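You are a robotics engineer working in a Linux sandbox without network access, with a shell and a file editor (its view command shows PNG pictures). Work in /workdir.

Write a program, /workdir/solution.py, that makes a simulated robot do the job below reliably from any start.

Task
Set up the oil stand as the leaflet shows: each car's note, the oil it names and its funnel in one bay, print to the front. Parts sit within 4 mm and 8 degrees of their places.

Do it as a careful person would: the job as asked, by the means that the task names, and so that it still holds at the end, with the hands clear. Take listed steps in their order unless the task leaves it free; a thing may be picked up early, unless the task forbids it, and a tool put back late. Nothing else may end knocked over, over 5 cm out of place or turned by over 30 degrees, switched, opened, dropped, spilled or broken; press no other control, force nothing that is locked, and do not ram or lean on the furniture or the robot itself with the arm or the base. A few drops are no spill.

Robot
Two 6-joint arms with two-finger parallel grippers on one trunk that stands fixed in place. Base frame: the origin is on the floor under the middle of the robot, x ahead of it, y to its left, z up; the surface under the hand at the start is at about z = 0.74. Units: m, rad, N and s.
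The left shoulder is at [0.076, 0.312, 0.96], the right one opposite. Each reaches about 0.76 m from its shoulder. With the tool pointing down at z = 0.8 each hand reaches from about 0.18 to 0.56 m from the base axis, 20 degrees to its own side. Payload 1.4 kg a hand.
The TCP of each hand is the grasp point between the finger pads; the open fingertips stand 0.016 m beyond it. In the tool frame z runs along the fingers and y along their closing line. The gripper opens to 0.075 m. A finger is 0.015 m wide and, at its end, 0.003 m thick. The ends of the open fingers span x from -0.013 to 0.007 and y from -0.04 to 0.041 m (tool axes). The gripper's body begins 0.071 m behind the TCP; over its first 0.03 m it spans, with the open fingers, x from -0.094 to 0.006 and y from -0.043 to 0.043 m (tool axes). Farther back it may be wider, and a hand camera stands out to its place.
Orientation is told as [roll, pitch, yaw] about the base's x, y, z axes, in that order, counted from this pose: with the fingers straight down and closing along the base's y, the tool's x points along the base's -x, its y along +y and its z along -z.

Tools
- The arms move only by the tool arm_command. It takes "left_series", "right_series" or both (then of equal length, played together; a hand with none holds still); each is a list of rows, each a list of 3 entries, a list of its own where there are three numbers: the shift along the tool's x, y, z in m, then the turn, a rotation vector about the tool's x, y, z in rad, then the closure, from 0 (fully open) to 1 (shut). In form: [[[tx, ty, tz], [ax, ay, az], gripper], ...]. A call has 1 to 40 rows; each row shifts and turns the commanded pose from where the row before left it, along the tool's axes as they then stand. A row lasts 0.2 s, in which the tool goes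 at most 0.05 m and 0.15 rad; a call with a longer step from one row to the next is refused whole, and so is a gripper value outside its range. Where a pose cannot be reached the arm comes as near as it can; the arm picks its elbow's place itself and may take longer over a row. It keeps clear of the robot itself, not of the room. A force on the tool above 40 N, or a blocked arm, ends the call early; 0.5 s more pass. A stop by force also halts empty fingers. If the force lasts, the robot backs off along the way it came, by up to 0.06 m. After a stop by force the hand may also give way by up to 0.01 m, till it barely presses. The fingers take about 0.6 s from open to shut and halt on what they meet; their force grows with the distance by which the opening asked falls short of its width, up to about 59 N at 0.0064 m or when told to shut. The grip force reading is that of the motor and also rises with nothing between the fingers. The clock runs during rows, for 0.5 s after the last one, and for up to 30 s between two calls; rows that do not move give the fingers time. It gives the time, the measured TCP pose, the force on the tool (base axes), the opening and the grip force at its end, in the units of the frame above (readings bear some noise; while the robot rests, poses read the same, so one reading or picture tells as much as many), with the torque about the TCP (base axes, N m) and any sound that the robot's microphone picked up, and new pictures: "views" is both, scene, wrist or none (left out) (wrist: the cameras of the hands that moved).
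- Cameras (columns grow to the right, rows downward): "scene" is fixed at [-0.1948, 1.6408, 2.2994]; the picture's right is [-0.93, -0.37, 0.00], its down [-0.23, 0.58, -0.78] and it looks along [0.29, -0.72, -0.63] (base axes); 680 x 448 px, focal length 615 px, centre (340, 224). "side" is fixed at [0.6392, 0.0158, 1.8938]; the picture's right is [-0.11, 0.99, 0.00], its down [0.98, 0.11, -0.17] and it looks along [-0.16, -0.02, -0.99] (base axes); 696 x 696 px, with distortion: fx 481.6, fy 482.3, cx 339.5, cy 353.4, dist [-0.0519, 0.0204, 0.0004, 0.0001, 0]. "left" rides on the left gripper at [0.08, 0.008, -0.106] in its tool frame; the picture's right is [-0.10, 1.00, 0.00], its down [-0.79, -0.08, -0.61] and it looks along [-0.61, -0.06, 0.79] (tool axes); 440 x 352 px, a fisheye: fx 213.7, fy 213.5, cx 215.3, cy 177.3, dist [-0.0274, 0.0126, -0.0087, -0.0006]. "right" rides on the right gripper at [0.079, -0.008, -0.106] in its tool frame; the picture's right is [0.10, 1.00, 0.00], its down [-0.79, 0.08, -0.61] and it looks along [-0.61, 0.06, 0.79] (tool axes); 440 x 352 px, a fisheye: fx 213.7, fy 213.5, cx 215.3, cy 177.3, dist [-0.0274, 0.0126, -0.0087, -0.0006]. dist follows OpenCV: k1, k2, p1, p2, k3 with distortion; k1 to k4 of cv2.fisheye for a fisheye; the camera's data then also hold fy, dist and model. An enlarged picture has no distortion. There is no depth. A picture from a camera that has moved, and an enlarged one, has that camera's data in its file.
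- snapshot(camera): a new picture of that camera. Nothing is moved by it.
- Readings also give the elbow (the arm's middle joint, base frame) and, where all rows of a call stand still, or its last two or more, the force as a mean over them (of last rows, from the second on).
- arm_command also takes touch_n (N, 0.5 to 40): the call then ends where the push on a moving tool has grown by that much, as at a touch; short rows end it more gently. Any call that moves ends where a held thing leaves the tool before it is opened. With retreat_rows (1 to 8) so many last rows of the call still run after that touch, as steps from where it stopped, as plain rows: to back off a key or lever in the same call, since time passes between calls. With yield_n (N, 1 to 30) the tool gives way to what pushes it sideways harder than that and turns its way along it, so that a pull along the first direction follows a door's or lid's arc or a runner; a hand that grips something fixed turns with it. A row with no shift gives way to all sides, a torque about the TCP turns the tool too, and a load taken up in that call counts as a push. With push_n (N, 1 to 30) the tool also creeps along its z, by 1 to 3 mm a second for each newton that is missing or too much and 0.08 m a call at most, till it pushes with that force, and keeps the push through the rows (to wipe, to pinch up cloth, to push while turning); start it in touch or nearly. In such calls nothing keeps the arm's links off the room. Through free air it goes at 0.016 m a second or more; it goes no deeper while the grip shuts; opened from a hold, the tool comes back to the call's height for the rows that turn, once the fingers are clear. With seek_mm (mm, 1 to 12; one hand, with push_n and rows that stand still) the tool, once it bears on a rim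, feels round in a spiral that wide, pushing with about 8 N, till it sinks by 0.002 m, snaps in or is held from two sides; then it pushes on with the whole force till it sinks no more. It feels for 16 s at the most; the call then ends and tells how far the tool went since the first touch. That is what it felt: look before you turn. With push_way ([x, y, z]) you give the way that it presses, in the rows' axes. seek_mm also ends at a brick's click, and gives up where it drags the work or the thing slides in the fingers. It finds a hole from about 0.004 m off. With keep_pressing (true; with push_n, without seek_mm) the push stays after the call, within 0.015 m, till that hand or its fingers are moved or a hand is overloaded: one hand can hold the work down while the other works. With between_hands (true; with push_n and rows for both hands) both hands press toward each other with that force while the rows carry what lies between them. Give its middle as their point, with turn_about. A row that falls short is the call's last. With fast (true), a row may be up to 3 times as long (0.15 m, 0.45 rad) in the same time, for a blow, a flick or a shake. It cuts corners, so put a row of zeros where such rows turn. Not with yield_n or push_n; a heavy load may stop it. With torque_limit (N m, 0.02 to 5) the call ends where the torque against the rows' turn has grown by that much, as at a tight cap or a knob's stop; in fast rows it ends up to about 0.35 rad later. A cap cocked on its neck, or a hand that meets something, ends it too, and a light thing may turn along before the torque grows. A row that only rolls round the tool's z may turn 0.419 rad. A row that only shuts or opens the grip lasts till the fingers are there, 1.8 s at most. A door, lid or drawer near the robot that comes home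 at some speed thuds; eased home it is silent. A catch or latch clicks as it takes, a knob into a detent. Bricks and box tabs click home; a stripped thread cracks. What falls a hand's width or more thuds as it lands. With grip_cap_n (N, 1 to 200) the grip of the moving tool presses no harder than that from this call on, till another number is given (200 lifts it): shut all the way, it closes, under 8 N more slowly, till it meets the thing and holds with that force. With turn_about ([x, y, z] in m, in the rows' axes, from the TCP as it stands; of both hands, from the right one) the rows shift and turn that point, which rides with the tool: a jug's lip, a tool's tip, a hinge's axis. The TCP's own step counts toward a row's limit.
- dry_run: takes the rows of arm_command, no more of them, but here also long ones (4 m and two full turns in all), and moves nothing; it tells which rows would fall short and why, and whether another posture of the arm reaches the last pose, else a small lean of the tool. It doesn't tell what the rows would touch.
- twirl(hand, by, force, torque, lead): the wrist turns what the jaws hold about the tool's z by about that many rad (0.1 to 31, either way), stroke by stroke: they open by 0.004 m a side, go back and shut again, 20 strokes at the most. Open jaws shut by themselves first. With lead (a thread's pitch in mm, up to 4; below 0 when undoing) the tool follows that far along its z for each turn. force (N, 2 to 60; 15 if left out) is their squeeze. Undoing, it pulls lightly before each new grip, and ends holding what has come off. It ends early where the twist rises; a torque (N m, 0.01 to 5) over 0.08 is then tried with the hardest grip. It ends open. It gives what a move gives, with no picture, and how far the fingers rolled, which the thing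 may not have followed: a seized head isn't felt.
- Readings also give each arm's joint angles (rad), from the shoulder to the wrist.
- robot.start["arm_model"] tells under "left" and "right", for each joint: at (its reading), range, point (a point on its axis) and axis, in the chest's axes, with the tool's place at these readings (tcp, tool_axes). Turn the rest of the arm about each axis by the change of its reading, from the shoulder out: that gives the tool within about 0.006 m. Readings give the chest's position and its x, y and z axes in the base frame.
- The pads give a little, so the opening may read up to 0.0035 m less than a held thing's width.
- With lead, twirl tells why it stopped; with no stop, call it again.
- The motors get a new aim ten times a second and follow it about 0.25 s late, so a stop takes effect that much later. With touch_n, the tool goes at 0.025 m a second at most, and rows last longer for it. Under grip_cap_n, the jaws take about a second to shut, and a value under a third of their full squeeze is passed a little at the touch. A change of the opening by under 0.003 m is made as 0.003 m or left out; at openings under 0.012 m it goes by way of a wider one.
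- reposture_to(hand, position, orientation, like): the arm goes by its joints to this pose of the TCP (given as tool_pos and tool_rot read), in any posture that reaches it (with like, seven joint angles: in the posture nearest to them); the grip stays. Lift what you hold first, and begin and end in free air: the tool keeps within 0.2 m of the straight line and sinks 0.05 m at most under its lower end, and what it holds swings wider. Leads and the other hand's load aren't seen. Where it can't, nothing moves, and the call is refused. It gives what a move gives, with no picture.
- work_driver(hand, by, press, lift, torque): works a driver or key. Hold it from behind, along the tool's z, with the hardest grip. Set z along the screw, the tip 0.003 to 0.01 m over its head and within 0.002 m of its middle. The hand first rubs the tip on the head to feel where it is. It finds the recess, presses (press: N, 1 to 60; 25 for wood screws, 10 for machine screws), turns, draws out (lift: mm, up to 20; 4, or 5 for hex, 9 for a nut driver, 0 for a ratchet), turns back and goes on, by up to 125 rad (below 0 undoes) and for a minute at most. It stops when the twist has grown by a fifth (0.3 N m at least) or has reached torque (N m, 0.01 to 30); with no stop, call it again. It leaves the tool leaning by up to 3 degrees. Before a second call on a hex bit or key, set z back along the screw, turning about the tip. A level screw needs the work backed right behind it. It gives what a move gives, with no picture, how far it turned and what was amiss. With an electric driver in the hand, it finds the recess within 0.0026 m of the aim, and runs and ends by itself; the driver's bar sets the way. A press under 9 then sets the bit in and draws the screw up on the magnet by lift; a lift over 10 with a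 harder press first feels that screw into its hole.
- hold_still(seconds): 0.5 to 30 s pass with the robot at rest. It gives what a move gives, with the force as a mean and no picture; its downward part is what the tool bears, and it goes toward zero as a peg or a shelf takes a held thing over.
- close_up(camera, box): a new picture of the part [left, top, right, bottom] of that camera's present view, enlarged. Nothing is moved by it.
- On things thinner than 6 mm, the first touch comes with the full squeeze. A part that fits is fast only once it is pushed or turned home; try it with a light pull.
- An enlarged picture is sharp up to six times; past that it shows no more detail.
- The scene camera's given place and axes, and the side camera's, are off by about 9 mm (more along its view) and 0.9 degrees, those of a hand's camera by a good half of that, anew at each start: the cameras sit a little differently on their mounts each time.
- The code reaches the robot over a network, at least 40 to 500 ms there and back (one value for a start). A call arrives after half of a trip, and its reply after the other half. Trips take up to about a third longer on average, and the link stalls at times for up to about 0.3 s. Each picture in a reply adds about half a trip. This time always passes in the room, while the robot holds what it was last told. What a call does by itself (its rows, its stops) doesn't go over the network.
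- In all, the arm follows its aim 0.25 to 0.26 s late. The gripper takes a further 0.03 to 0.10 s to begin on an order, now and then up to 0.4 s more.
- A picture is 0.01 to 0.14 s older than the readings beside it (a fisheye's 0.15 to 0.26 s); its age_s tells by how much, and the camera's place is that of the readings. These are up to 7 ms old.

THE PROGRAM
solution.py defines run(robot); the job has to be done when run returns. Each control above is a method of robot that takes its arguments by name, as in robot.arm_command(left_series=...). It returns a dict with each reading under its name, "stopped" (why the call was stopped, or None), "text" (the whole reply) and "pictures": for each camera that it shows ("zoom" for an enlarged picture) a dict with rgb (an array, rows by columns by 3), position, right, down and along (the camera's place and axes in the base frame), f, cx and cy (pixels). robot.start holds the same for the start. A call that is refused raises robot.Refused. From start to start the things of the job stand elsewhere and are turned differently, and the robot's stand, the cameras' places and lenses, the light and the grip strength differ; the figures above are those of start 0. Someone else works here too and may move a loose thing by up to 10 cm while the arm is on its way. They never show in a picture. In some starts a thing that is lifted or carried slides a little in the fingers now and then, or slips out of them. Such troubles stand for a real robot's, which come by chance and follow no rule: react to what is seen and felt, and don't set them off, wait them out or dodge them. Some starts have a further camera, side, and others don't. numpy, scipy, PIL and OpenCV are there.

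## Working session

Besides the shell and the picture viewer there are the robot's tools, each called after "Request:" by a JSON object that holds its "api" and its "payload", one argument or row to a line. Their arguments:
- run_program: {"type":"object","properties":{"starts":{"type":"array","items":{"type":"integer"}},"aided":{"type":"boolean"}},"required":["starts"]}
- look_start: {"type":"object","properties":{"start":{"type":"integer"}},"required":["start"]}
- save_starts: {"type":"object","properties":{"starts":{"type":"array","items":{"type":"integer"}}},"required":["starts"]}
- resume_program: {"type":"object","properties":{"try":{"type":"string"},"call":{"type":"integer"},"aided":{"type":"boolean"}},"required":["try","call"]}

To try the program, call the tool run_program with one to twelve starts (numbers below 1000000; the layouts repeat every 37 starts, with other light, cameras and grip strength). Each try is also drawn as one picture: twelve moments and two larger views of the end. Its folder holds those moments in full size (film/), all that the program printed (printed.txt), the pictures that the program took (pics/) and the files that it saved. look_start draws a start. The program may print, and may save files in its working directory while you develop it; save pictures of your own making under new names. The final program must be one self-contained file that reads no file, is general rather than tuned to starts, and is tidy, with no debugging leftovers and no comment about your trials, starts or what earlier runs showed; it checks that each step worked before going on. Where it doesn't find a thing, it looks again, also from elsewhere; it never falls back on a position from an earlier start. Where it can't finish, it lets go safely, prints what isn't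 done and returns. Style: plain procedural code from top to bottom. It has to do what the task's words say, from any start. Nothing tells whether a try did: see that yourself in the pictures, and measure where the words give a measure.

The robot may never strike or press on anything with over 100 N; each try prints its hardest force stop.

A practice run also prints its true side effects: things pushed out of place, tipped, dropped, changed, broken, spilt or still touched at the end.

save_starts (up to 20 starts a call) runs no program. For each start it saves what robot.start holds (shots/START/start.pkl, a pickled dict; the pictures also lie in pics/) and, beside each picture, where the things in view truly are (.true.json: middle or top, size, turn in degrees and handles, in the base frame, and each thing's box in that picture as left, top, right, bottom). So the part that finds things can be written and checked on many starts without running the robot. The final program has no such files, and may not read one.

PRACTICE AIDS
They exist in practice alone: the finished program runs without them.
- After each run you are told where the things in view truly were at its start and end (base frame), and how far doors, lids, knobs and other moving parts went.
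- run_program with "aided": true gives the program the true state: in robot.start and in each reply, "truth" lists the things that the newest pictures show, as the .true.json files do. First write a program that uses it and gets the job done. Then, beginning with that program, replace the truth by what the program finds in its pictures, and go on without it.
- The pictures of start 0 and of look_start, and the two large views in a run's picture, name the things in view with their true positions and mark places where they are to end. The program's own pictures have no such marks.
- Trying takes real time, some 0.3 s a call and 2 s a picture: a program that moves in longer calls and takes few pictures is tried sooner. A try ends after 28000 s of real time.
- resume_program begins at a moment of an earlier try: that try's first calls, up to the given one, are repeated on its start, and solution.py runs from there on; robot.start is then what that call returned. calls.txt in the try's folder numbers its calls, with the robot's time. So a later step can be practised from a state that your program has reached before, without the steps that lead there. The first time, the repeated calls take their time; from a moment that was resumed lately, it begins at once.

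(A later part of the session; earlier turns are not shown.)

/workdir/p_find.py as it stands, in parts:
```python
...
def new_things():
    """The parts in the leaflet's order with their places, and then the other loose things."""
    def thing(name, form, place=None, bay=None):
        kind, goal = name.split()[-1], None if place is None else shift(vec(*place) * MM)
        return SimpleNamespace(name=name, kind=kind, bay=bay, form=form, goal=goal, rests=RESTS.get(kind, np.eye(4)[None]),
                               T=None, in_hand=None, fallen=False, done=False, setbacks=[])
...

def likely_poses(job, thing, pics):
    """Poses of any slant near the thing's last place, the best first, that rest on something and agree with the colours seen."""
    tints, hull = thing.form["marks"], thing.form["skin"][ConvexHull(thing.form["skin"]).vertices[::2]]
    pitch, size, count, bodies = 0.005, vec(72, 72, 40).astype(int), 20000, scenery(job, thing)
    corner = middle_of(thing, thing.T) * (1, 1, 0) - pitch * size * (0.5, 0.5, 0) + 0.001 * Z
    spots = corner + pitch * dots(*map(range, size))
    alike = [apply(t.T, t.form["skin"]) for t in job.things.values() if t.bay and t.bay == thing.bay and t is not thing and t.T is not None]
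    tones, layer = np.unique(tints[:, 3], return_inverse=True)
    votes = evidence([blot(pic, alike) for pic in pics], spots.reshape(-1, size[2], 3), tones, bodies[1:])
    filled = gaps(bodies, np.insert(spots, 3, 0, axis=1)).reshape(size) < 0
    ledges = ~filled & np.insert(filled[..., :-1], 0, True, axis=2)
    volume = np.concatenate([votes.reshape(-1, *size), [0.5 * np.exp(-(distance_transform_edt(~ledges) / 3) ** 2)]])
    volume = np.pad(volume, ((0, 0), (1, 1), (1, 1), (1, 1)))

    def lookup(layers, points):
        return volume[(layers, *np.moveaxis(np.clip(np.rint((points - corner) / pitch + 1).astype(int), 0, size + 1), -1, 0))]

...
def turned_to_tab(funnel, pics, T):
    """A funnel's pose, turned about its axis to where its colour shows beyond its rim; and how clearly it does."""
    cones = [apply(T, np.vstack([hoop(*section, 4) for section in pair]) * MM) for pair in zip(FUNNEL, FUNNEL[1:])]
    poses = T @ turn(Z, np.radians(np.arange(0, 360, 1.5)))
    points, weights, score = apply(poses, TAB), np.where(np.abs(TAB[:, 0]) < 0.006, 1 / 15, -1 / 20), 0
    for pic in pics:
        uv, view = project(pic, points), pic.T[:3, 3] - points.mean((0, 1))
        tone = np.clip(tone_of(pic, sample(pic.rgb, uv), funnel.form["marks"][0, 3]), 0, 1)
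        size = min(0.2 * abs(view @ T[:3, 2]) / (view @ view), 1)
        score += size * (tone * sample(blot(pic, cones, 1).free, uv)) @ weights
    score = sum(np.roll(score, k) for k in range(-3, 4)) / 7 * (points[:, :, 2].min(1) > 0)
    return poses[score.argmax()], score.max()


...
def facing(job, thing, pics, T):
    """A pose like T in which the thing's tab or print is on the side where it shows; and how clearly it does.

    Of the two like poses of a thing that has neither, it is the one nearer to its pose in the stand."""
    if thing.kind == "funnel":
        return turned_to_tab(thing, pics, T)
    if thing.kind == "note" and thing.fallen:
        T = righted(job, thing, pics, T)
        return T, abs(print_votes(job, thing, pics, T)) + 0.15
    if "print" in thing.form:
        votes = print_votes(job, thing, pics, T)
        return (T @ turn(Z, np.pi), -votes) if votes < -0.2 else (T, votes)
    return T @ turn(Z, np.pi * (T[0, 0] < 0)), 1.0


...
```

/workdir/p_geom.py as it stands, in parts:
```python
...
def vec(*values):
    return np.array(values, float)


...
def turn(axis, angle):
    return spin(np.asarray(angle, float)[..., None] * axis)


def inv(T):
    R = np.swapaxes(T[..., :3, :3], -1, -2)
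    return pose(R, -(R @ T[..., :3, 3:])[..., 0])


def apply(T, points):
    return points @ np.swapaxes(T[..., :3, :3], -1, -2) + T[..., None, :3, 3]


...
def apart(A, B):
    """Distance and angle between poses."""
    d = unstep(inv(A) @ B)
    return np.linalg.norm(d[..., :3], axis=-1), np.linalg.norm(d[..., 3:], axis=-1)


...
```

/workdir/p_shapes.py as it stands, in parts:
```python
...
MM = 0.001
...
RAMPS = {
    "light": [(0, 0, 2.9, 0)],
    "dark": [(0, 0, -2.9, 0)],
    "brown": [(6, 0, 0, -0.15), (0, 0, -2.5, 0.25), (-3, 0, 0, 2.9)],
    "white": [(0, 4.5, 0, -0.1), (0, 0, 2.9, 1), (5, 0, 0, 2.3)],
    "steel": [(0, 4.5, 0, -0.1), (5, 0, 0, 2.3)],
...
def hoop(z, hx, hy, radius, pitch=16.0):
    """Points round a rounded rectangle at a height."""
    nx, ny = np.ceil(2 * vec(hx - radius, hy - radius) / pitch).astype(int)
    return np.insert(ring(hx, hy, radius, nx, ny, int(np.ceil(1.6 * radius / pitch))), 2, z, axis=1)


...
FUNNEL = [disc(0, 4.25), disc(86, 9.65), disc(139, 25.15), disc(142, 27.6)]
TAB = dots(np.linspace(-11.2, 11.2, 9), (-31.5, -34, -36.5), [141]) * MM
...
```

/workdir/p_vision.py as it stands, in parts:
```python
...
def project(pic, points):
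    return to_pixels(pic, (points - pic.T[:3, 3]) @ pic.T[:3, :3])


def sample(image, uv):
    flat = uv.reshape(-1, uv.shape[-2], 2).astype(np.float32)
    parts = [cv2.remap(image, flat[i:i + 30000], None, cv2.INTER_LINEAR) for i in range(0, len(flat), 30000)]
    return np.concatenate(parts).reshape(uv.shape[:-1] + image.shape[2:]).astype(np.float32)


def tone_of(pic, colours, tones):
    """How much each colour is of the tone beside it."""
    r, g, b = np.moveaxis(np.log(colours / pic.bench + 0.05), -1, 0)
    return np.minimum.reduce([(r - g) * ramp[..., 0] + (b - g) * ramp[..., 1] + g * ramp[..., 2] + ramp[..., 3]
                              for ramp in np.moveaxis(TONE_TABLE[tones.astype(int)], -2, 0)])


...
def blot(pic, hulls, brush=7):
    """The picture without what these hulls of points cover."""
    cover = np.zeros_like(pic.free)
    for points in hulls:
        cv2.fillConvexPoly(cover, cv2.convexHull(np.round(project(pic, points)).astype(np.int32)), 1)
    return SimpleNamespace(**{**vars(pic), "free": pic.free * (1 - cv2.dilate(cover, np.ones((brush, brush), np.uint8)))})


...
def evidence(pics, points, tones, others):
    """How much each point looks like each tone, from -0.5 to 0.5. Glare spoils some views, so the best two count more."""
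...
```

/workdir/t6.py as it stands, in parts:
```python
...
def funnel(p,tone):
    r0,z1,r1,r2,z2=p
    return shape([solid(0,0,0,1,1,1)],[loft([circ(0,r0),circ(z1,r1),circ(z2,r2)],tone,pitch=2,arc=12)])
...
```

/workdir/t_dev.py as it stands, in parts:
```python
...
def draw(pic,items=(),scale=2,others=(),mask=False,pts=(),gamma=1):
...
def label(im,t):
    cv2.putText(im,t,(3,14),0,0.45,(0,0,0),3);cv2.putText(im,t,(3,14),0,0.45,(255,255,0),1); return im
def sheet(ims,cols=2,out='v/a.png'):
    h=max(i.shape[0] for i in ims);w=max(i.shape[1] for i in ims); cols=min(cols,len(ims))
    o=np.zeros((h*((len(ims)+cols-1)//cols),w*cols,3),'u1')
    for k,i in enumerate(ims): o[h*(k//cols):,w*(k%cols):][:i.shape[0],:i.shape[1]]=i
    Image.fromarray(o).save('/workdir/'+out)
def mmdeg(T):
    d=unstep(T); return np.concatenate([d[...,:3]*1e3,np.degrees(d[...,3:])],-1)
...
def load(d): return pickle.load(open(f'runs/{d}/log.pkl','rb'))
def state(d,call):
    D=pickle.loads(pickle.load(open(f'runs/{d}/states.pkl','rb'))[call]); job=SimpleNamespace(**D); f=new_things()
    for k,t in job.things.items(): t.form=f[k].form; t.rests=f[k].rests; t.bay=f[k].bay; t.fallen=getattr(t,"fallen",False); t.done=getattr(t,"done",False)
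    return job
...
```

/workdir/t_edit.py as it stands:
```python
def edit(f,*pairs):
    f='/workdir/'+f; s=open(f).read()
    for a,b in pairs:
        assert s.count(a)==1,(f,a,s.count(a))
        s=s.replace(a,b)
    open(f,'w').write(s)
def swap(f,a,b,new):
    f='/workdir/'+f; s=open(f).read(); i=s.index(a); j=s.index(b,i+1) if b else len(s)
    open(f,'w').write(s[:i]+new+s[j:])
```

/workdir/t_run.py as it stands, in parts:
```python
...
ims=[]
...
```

View /workdir/v/a.png

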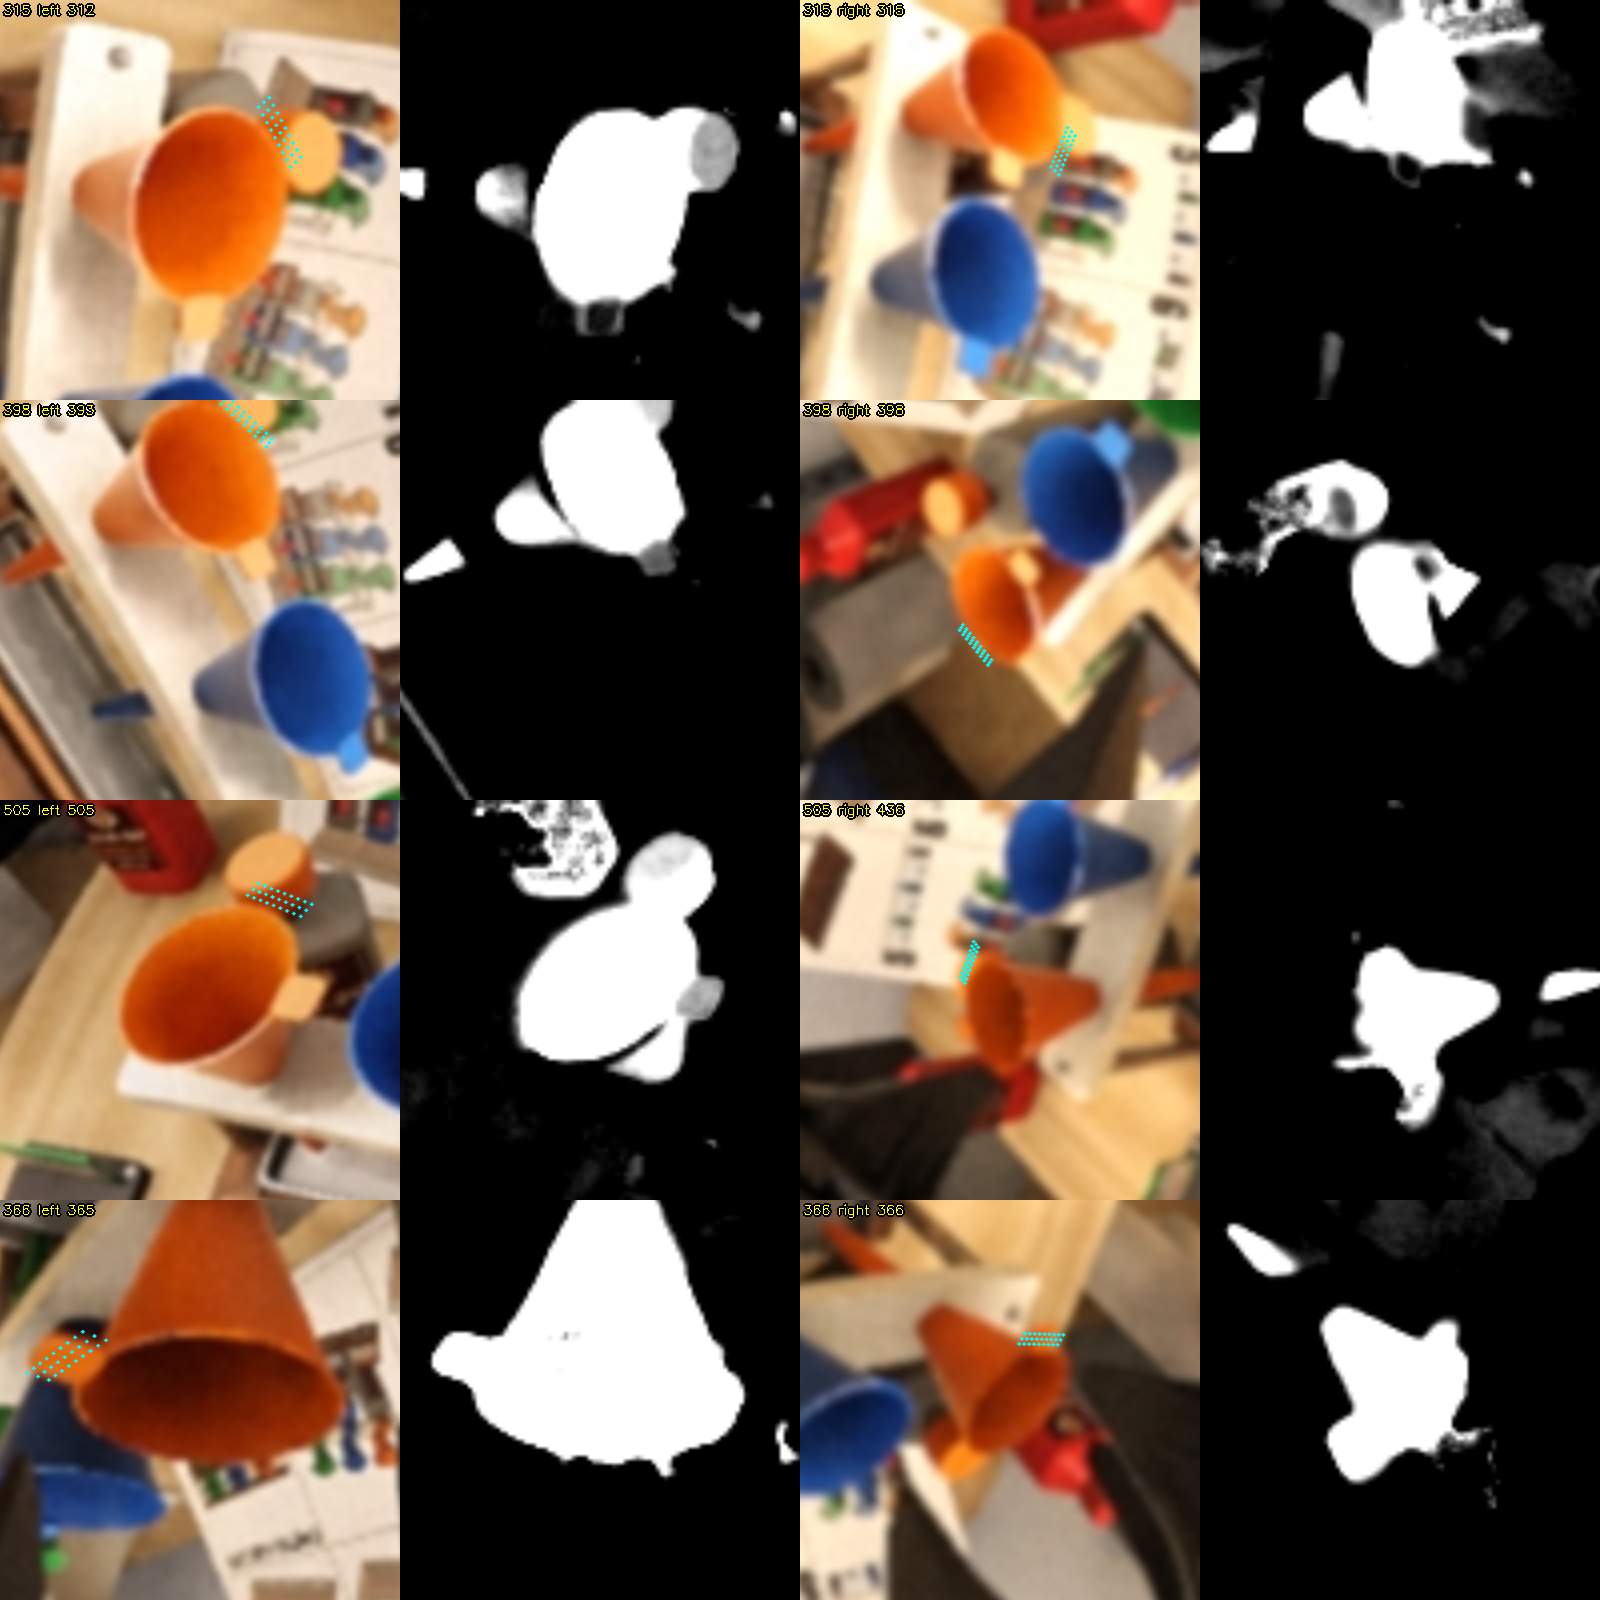

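```bash
cd /workdir && ls runs/*/log.pkl | tr '\n' ' ' && cat > t28.py <<'EOF'
import re
cases=[]
for f in sorted(glob.glob('runs/03[0-8]_*/log.pkl')):
    d=f.split('/')[1]
    try: L=load(d)
    except Exception as e: print(d,e); continue
    for tag,nm,T,T0,pic,poses,tr in L:
        if 'funnel' not in nm or 'rail' in nm or tag not in('find','pre-grasp') or 'OLD' in tr or not tr: continue
        v=[float(x) for x in re.findall(r'-?\d+\.?\d*',tr)]
        if v[4]>8 or abs(v[2]-105)>3 or abs(T[2,3]-.033)>.006: continue
        cases.append((d,nm,T,pic,poses,v[3]+90))
print(len(cases))
pickle.dump(cases,open('tabs.pkl','wb'))
EOF
./mk t28.py; ls -la tabs.pkl
cat > t29.py <<'EOF'
cases=pickle.load(open('tabs.pkl','rb')); things=new_things()
def lenient(pic,c):
    r,g,b=np.moveaxis(np.log(c/pic.bench+.05),-1,0); r=r+np.clip((c[...,0]-244)/8,0,1)*K
    return np.minimum.reduce([(r-g)*q[0]+(b-g)*q[1]+g*q[2]+q[3] for q in RAMPS['orange']])
def scores(funnel,pic,T,poses0,alike,len_):
    cones = [apply(T, np.vstack([hoop(*section, 4) for section in pair]) * MM) for pair in zip(FUNNEL, FUNNEL[1:])]
    poses = T @ turn(Z, np.radians(np.arange(0, 360, 1.5)))
    points, weights = apply(poses, TAB), np.where(np.abs(TAB[:, 0]) < 0.006, 1 / 15, -1 / 20)
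    uv, view = project(pic, points), pic.T[:3, 3] - points.mean((0, 1))
    c=sample(pic.rgb, uv)
    tone = np.clip(lenient(pic,c) if len_ and funnel.bay=='orange' else tone_of(pic, c, funnel.form["marks"][0, 3]), 0, 1)
    size = min(0.2 * abs(view @ T[:3, 2]) / (view @ view), 1)
    if alike: pic=blot(pic,[apply(poses0[n],t.form['skin']) for n,t in things.items() if t.bay==funnel.bay and t is not funnel and poses0[n] is not None])
    score = size * (tone * sample(blot(pic, cones, 1).free, uv)) @ weights
    return poses,sum(np.roll(score, k) for k in range(-3, 4)) / 7
for alike,len_,K in ((0,0,0),(1,0,0),(1,1,.08),(1,1,.16)):
    R={}
    for d,nm,T,pic,poses0,yaw in cases:
        if len_ and not nm.startswith('orange'): continue
        P,s=scores(things[nm],pic,T,poses0,alike,len_)
        ang=np.degrees(np.arctan2(P[:,1,0],P[:,0,0])); err=np.abs((ang-yaw+180)%360-180)
        R.setdefault(nm,[]).append((s[err<7].max(),s[err>20].max(),err[err<12][s[err<12].argmax()]))
    for nm,r in R.items():
        r=np.array(r); print(alike,len_,K,nm,len(r),'true pct',np.percentile(r[:,0],(10,25,50,75,90)),'false pct',np.percentile(r[:,1],(50,75,90,97,100)),'false>true+.15:',(r[:,1]>r[:,0]+.15).sum(),'err',np.percentile(r[r[:,0]>.2,2],(50,90)))
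EOF
./mk t29.py
```

```text
runs/004_start2/log.pkl runs/005_start17/log.pkl runs/005_start22/log.pkl runs/005_start36/log.pkl runs/005_start8/log.pkl runs/007_start2/log.pkl runs/007_start27/log.pkl runs/007_start6/log.pkl runs/008_start0/log.pkl runs/009_start2/log.pkl runs/009_start6/log.pkl runs/013_start0/log.pkl runs/013_start2/log.pkl runs/014_start2/log.pkl runs/018_start0/log.pkl runs/018_start2/log.pkl runs/021_start17/log.pkl runs/022_start17/log.pkl runs/022_start2/log.pkl runs/024_start17/log.pkl runs/025_start17/log.pkl runs/026_start3/log.pkl runs/026_start9/log.pkl runs/027_start1/log.pkl runs/027_start10/log.pkl runs/028_start10/log.pkl runs/029_start10/log.pkl runs/030_start41/log.pkl runs/030_start42/log.pkl runs/030_start48/log.pkl runs/031_start41/log.pkl runs/032_start41/log.pkl runs/033_start41/log.pkl runs/035_start51/log.pkl runs/035_start52/log.pkl runs/035_start53/log.pkl runs/035_start55/log.pkl runs/036_start41/log.pkl runs/036_start9/log.pkl runs/037_start100/log.pkl runs/037_start102/log.pkl runs/037_start104/log.pkl runs/037_start105/log.pkl runs/038_start49/log.pkl runs/038_start56/log.pkl runs/038_start66/log.pkl runs/038_start70/log.pkl 410
-rw-r--r-- 1 agent agent 217454456 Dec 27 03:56 tabs.pkl
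0 0 0 orange funnel 202 true pct [0.   0.06 0.24 0.44 0.64] false pct [0.09 0.19 0.28 0.41 0.62] false>true+.15: 17 err [1.37 4.26]
0 0 0 blue funnel 119 true pct [0.   0.04 0.36 0.56 0.69] false pct [0.06 0.16 0.32 0.51 0.62] false>true+.15: 2 err [1.16 3.24]
0 0 0 green funnel 89 true pct [0.   0.23 0.4  0.53 0.74] false pct [0.13 0.2  0.33 0.47 0.51] false>true+.15: 4 err [1.16 4.8 ]
1 0 0 orange funnel 202 true pct [0.   0.01 0.23 0.44 0.64] false pct [0.03 0.08 0.18 0.24 0.37] false>true+.15: 8 err [1.33 4.25]
1 0 0 blue funnel 119 true pct [0.   0.03 0.35 0.55 0.7 ] false pct [0.06 0.1  0.19 0.29 0.4 ] false>true+.15: 3 err [1.12 3.01]
1 0 0 green funnel 89 true pct [0.   0.19 0.39 0.53 0.74] false pct [0.11 0.17 0.26 0.4  0.46] false>true+.15: 6 err [1.07 4.41]
1 1 0.08 orange funnel 202 true pct [0.   0.03 0.26 0.46 0.65] false pct [0.03 0.09 0.18 0.26 0.37] false>true+.15: 9 err [1.42 4.28]
1 1 0.16 orange funnel 202 true pct [0.   0.03 0.27 0.46 0.65] false pct [0.03 0.09 0.18 0.26 0.37] false>true+.15: 9 err [1.43 4.25]
```

```bash
cd /workdir && sed -n '1,/^for alike/p' t29.py | head -n -1 > t30.py && cat >> t30.py <<'EOF'
K=0; out=[]
for d,nm,T,pic,poses0,yaw in cases:
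    P,s=scores(things[nm],pic,T,poses0,1,0)
    ang=np.degrees(np.arctan2(P[:,1,0],P[:,0,0])); err=np.abs((ang-yaw+180)%360-180)
    k=np.where(err>20,s,-1).argmax(); out.append((s[k]-s[err<7].max(),s[k],d,pic,P[k],T,err[k]))
out.sort(key=lambda o:-o[0]); ims=[]
for gap,sf,d,pic,U,T,e in out[:20]:
    uv=project(pic,apply(T,vec(0,0,.14)[None]))[0].astype(int)
    im=draw(pic,scale=3,pts=[(apply(U,TAB),(255,0,255))])
    x0,y0=np.clip(uv[0]*3-160,0,1320-320),np.clip(uv[1]*3-160,0,1056-320)
    ims.append(label(im[y0:y0+320,x0:x0+320].copy(),f'{d} {pic.n} {sf:.2f} {gap:.2f} e{e:.0f}'))
sheet(ims,5)
EOF
./mk t30.py
```

```text
(no output)
```

View /workdir/v/a.png

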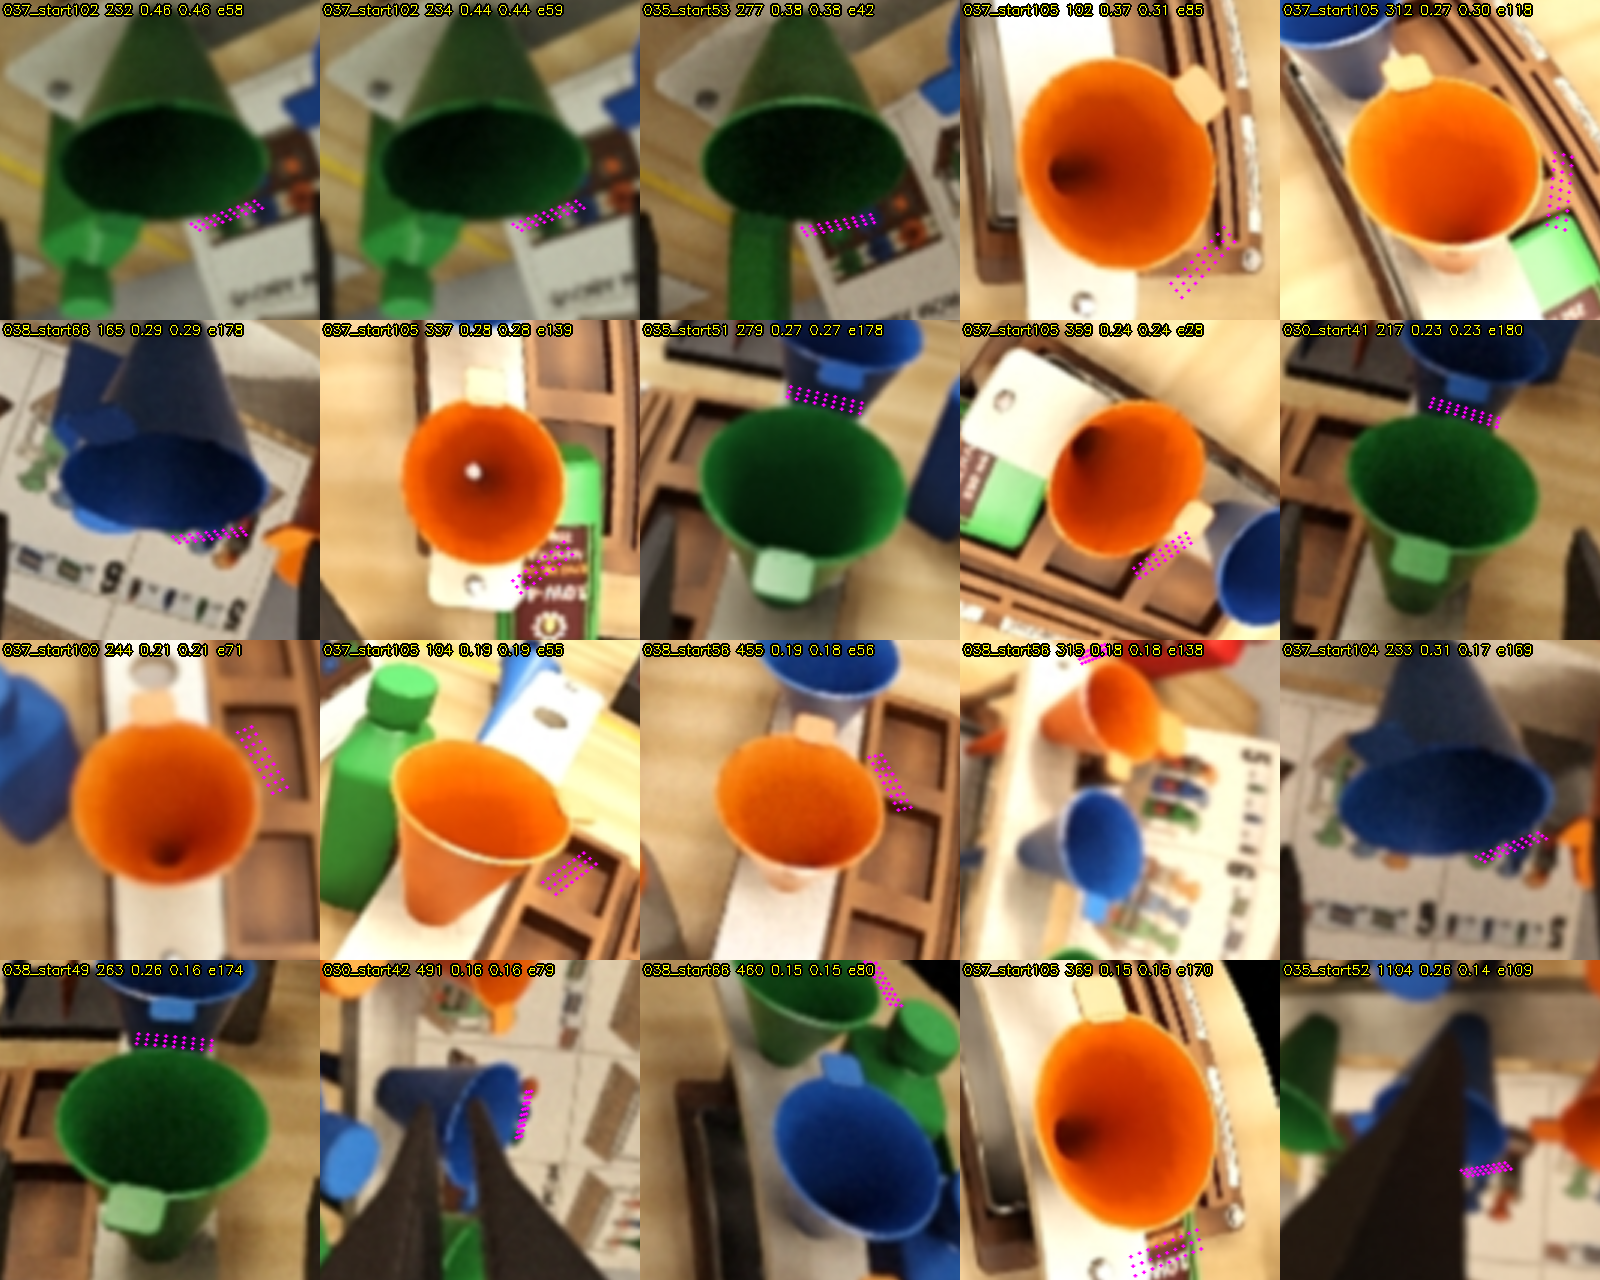

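```bash
cd /workdir && cat > t4e.py <<'EOF'
from t_edit import *
edit('p_find.py',
('''def likely_poses(job, thing, pics):
''','''def without_likes(job, thing, pics):
    """The pictures without the other things that bear this one's colour."""
    alike = [t for t in job.things.values() if t.bay and t.bay == thing.bay and t is not thing and t.T is not None]
    return [blot(pic, [apply(t.T, t.form["skin"]) for t in alike]) for pic in pics]


def likely_poses(job, thing, pics):
'''),
('''    alike = [apply(t.T, t.form["skin"]) for t in job.things.values() if t.bay and t.bay == thing.bay and t is not thing and t.T is not None]
''',''),
('''evidence([blot(pic, alike) for pic in pics], spots''','''evidence(without_likes(job, thing, pics), spots'''),
('''    """A funnel's pose, turned about its axis to where its colour shows beyond its rim; and how clearly it does."""
''','''    """A funnel's pose, turned about its axis to where its colour shows beyond its rim; and how clearly it does.

    Glare can hide the tab, so the way that it last pointed has the benefit of the doubt."""
'''),
('''    return poses[score.argmax()], score.max()
''','''    k = (score + (0 if funnel.T is None or funnel.fallen else 0.3 * (apart(poses, funnel.T)[1] < 0.3))).argmax()
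    return poses[k], score[k]
'''),
('''        return turned_to_tab(thing, pics, T)
''','''        return turned_to_tab(thing, without_likes(job, thing, pics), T)
'''))
EOF
python t4e.py && cat > t27.py <<'EOF'
for call in (315,398,505,366):
    job=state('038_start56',call); t=job.things['orange funnel']; t.T=t.goal
    U,c=facing(job,t,[a.pic for a in job.arms.values()],t.goal); print(call,mmdeg(inv(t.goal)@U)[5],c)
EOF
./mk t27.py; sed -n '/^def apart/,/^def /p' p_geom.py
```

```text
315 7.499999999999999 0.06992568155232716
398 7.499999999999999 0.13360100228656407
505 0.0 0.0
366 -102.00000000000003 0.4278898935521929
def apart(A, B):
    """Distance and angle between poses."""
    d = unstep(inv(A) @ B)
    return np.linalg.norm(d[..., :3], axis=-1), np.linalg.norm(d[..., 3:], axis=-1)


def dots(*axes):
```

```bash
cd /workdir && cat p_geom.py p_calib.py && cat res
```

```text
from types import SimpleNamespace

import cv2
import numpy as np
from scipy.ndimage import distance_transform_edt
from scipy.sparse.csgraph import dijkstra
from scipy.spatial import ConvexHull
from scipy.spatial.transform import Rotation

RANDOM = np.random.default_rng(1)

# ---------------------------------------------------------------- poses

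X, Y, Z = np.eye(3)
DOWN = np.diag([-1.0, 1.0, -1.0])


def vec(*values):
    return np.array(values, float)


def unit(v):
    return v / np.maximum(np.linalg.norm(v, axis=-1, keepdims=True), 1e-12)


def pose(R=np.eye(3), p=(0.0, 0.0, 0.0)):
    R, p = np.asarray(R, float), np.asarray(p, float)
    T = np.zeros(np.broadcast_shapes(R.shape[:-2], p.shape[:-1]) + (4, 4))
    T[..., :3, :3], T[..., :3, 3], T[..., 3, 3] = R, p, 1.0
    return T


def shift(p):
    return pose(p=p)


def spin(w):
    return pose(Rotation.from_rotvec(w.reshape(-1, 3)).as_matrix().reshape(w.shape + (3,)))


def turn(axis, angle):
    return spin(np.asarray(angle, float)[..., None] * axis)


def inv(T):
    R = np.swapaxes(T[..., :3, :3], -1, -2)
    return pose(R, -(R @ T[..., :3, 3:])[..., 0])


def apply(T, points):
    return points @ np.swapaxes(T[..., :3, :3], -1, -2) + T[..., None, :3, 3]


def rotvec(T):
    return Rotation.from_matrix(T[..., :3, :3].reshape(-1, 3, 3)).as_rotvec().reshape(T.shape[:-2] + (3,))


def step(d):
    """The pose of a shift d[:3] and a rotation vector d[3:]."""
    return pose(spin(d[..., 3:])[..., :3, :3], d[..., :3])


def unstep(T):
    return np.concatenate([T[..., :3, 3], rotvec(T)], -1)


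def apart(A, B):
    """Distance and angle between poses."""
    d = unstep(inv(A) @ B)
    return np.linalg.norm(d[..., :3], axis=-1), np.linalg.norm(d[..., 3:], axis=-1)


def dots(*axes):
    """Every combination of the given values, one in each row."""
    return np.stack(np.meshgrid(*[np.asarray(a, float) for a in axes], indexing="ij"), -1).reshape(-1, len(axes))


# ---------------------------------------------------------------- kinematics

SIDE = {"left": 1.0, "right": -1.0}
UPPER, FORE, FORE_BEND, WRIST = 0.264, 0.25224, 0.24017, 0.074
GRIP_POINT = vec(0.044, 0.0, 0.1663)
LOW = vec(-2.5, -0.75, 0.50, -1.535, -1.53, -2.059)
HIGH = vec(2.5, 2.05, 3.05, 1.535, 1.53, 2.059)


def arm_root(hand):
    return vec(0.06, 0.3 * SIDE[hand], 0.96)


def joint_frames(hand, q):
    """Frames at the six joints and at the TCP. Joints: swing, three pitches, side bend, roll."""
    q = np.asarray(q, float)
    swing = shift(arm_root(hand)) @ turn(Z, q[..., 0])
    shoulder = swing @ shift(0.02 * X) @ turn(Y, q[..., 1])
    elbow = shoulder @ shift(UPPER * Z) @ turn(Y, q[..., 2] - FORE_BEND)
    pitch = elbow @ shift(FORE * Z) @ turn(Y, q[..., 3] + FORE_BEND - np.pi)
    bend = pitch @ shift(-WRIST * Z) @ turn(X, q[..., 4])
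    roll = bend @ turn(Z, q[..., 5])
    return [swing, shoulder, elbow, pitch, bend, roll, roll @ pose(DOWN, DOWN @ GRIP_POINT)]


def forward(hand, q):
    return joint_frames(hand, q)[-1]


def inverse(hand, T):
    """Joint angles for tool poses, and how far (rad) they stay within the joints' ranges."""
    wrist = T[..., :3, 3] - T[..., :3, :3] @ GRIP_POINT - arm_root(hand)
    swing = np.arctan2(wrist[..., 1], wrist[..., 0])
    M = turn(Z, -swing)[..., :3, :3] @ T[..., :3, :3] @ DOWN
    pitch = np.arctan2(M[..., 0, 2], M[..., 2, 2])
    out = np.hypot(wrist[..., 0], wrist[..., 1]) - 0.02 + WRIST * np.sin(pitch)
    up = wrist[..., 2] + WRIST * np.cos(pitch)
    cosine = (out ** 2 + up ** 2 - UPPER ** 2 - FORE ** 2) / (2 * UPPER * FORE)
    fold = np.arccos(np.clip(cosine, -1, 1))
    shoulder = np.arctan2(out, up) - np.arctan2(FORE * np.sin(fold), UPPER + FORE * np.cos(fold))
    elbow = fold + FORE_BEND
    q = np.stack([swing, shoulder, elbow, pitch - shoulder - elbow + np.pi,
                  -np.arcsin(np.clip(M[..., 1, 2], -1, 1)), np.arctan2(M[..., 1, 0], M[..., 1, 1])], -1)
    return q, np.minimum(q - LOW, HIGH - q).min(-1) - np.maximum(cosine - 1, 0)


def read_pose(reply, hand):
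    return pose(Rotation.from_euler("xyz", reply[hand + "_tool_rot"]).as_matrix() @ DOWN, reply[hand + "_tool_pos"])


def read_joints(reply, hand):
    q, s = np.array(reply[hand + "_joint angles"]), SIDE[hand]
    return vec(-s * q[0], q[1], q[3], q[4], s * (q[5] - np.pi / 2), s * q[6])



# ---------------------------------------------------------------- where the hands truly are
# The joint readings are off by some degrees. Every picture of the stand tells where the hand truly
# was, and a model of the arm (place of its base, joint offsets, slack at the tool) is fitted to that.

AHEAD = vec(0.48, 0.0, 0.74)
MODEL_SPREAD = vec(0.08, 0.1, 0.01, 0.005, 0.005, 0.05, 0.02, 0.02, 0.02, 0.055, 0.045, 0.035,
                   0.0007, 0.0007, 0.0007, 0.005, 0.005, 0.005)
MODEL_SLACK = vec(0.0007, 0.0007, 0.0007, 0.003, 0.003, 0.003)
STAND, BENCH_SPOTS = stand_shape(), dots(np.arange(-0.26, 0.17, 0.01), np.arange(-0.3, 0.3, 0.01), [0])


def new_arm(start, hand):
    raw = start["pictures"][hand]
    U, _, V = np.linalg.svd(np.c_[raw["right"], raw["down"], raw["along"]])
    aim = read_pose(start, hand)
    return SimpleNamespace(hand=hand, aim=aim, q=read_joints(start, hand), closure=0.0, width=start[hand + "_gripper_width"],
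                           mount=inv(aim) @ pose(U @ V, raw["position"]), mounts=[], model=np.zeros(18), sightings=[],
                           bias=np.eye(4), sag=np.zeros(6), held=None)


def base_of(model):
    return step(model[..., :6]) @ shift(-AHEAD)


def modelled(hand, model, q):
    return base_of(model) @ forward(hand, q + model[..., 6:12]) @ step(model[..., 12:])


def tool_at(arm, q):
    """The tool's true pose at these joint readings."""
    return arm.bias @ modelled(arm.hand, arm.model, q)


def joints_for(arm, T):
    """The readings at which the tool is truly at T, and how far they stay within the joints' ranges."""
    q, room = inverse(arm.hand, inv(arm.bias @ base_of(arm.model)) @ T @ inv(step(arm.model[12:])))
    q = q - arm.model[6:12]
    return q, np.minimum(room, np.minimum(q - LOW, HIGH - q).min(-1))


def refit_model(arm):
    q, seen, root = (np.array(column) for column in zip(*arm.sightings))
    x = arm.model / MODEL_SPREAD
    for width in (30, 10, 5, 4):
        models = (x + np.vstack([np.zeros(18), 1e-3 * np.eye(18)])) * MODEL_SPREAD
        miss = (root @ unstep(inv(seen) @ modelled(arm.hand, models[:, None], q))[..., None])[..., 0]
        miss = (miss / np.sqrt(1 + (miss[0] ** 2).sum(1) / width ** 2)[:, None]).reshape(19, -1)
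        J = (miss[1:] - miss[0]).T * 1e3
        x -= np.linalg.solve(J.T @ J + np.eye(18), J.T @ miss[0] + x)
    arm.model = x * MODEL_SPREAD


def place_picture(arm, pic, tool):
    """Give a picture the tool's pose, and read the bench's colour from it."""
    pic.tool, pic.T = tool, tool @ arm.mount
    uv = project(pic, BENCH_SPOTS[(np.abs(BENCH_SPOTS[:, :2]) > (0.09, 0.14)).any(1)])[None]
    colours = sample(pic.rgb, uv)[sample(pic.free, uv) > 0]
    if len(colours) > 30:
        arm.bench = np.maximum(np.median(colours, 0), 10)
    pic.bench = arm.bench


def fit_mount(arm, pic):
    """Correct the camera's place on the hand by the outlines of the fingers."""
    form, spread = finger_shape(arm.width), vec(0.006, 0.006, 0.006, 0.008, 0.008, 0.008)
    T = pic.tool
    if not arm.mounts:
        T = home_in([pic], form["marks"], T, spread * vec(1, 1, 1, 0, 0, 0), pic.T, 600)
    found = fit([pic], form, T, spread, T @ inv(pic.tool) @ pic.T, reaches=(5, 4, 3, 2, 2, 2))
    if found.met > 0.6:
        arm.mounts.append(inv(found.T) @ pic.T)
        mount = arm.mount @ step(unstep(inv(arm.mount) @ np.array(arm.mounts)).mean(0))
        arm.sightings = [(q, seen @ arm.mount @ inv(mount), root) for q, seen, root in arm.sightings]
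        arm.mount = mount


def sight_stand(arm, pic, others):
    """Find the stand in a picture, and let the arm's model learn from it."""
    def trial(T, spread, reaches):
        found = fit([pic], STAND, T, spread, pic.tool, others, reaches)
        return found if found.count > 40 else SimpleNamespace(met=0.0)
    near, far = vec(0.004, 0.004, 0.004, 0.02, 0.02, 0.02), vec(0.012, 0.012, 0.012, 0.06, 0.06, 0.06)
    wide = vec(0.06, 0.08, 0.01, 0.04, 0.04, 0.1) / (1 + min(len(arm.sightings), 4))
    found = trial(np.eye(4), near, (6, 4, 3, 2, 2))
    for _ in range(2 if arm.sightings else 5):
        if found.met < 0.58 and (found.met < 0.45 or len(arm.sightings) < 4):
            T = home_in([pic], STAND["marks"], np.eye(4), wide, count=1000)
            found = max(found, trial(T, far, (8, 6, 5, 4, 3, 3, 2, 2)), key=lambda f: f.met)
    pic.met = found.met
    if found.met > 0.42:
        pic.seen = inv(found.T) @ pic.T
        pic.info = np.linalg.inv(np.linalg.inv(found.info + 1e-3 * np.eye(6)) + np.diag(MODEL_SLACK ** 2))
        arm.sightings.append((pic.q, pic.seen @ inv(arm.mount), np.linalg.cholesky(pic.info).T))
        refit_model(arm)


def best_tool(arm, pic):
    """Where the tool was for a picture, by the arm's model and the stand in that picture together."""
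    tool = modelled(arm.hand, arm.model, pic.q)
    if pic.seen is None:
        return tool
    return tool @ step(MODEL_SLACK ** 2 * (pic.info @ unstep(inv(tool) @ pic.seen @ inv(arm.mount))))
#!/bin/bash
echo "RESUME=('$1',$2)" > /workdir/d_rr.py; /workdir/mk sol d_base.py d_rr.py ${3:-d_r.py}
```

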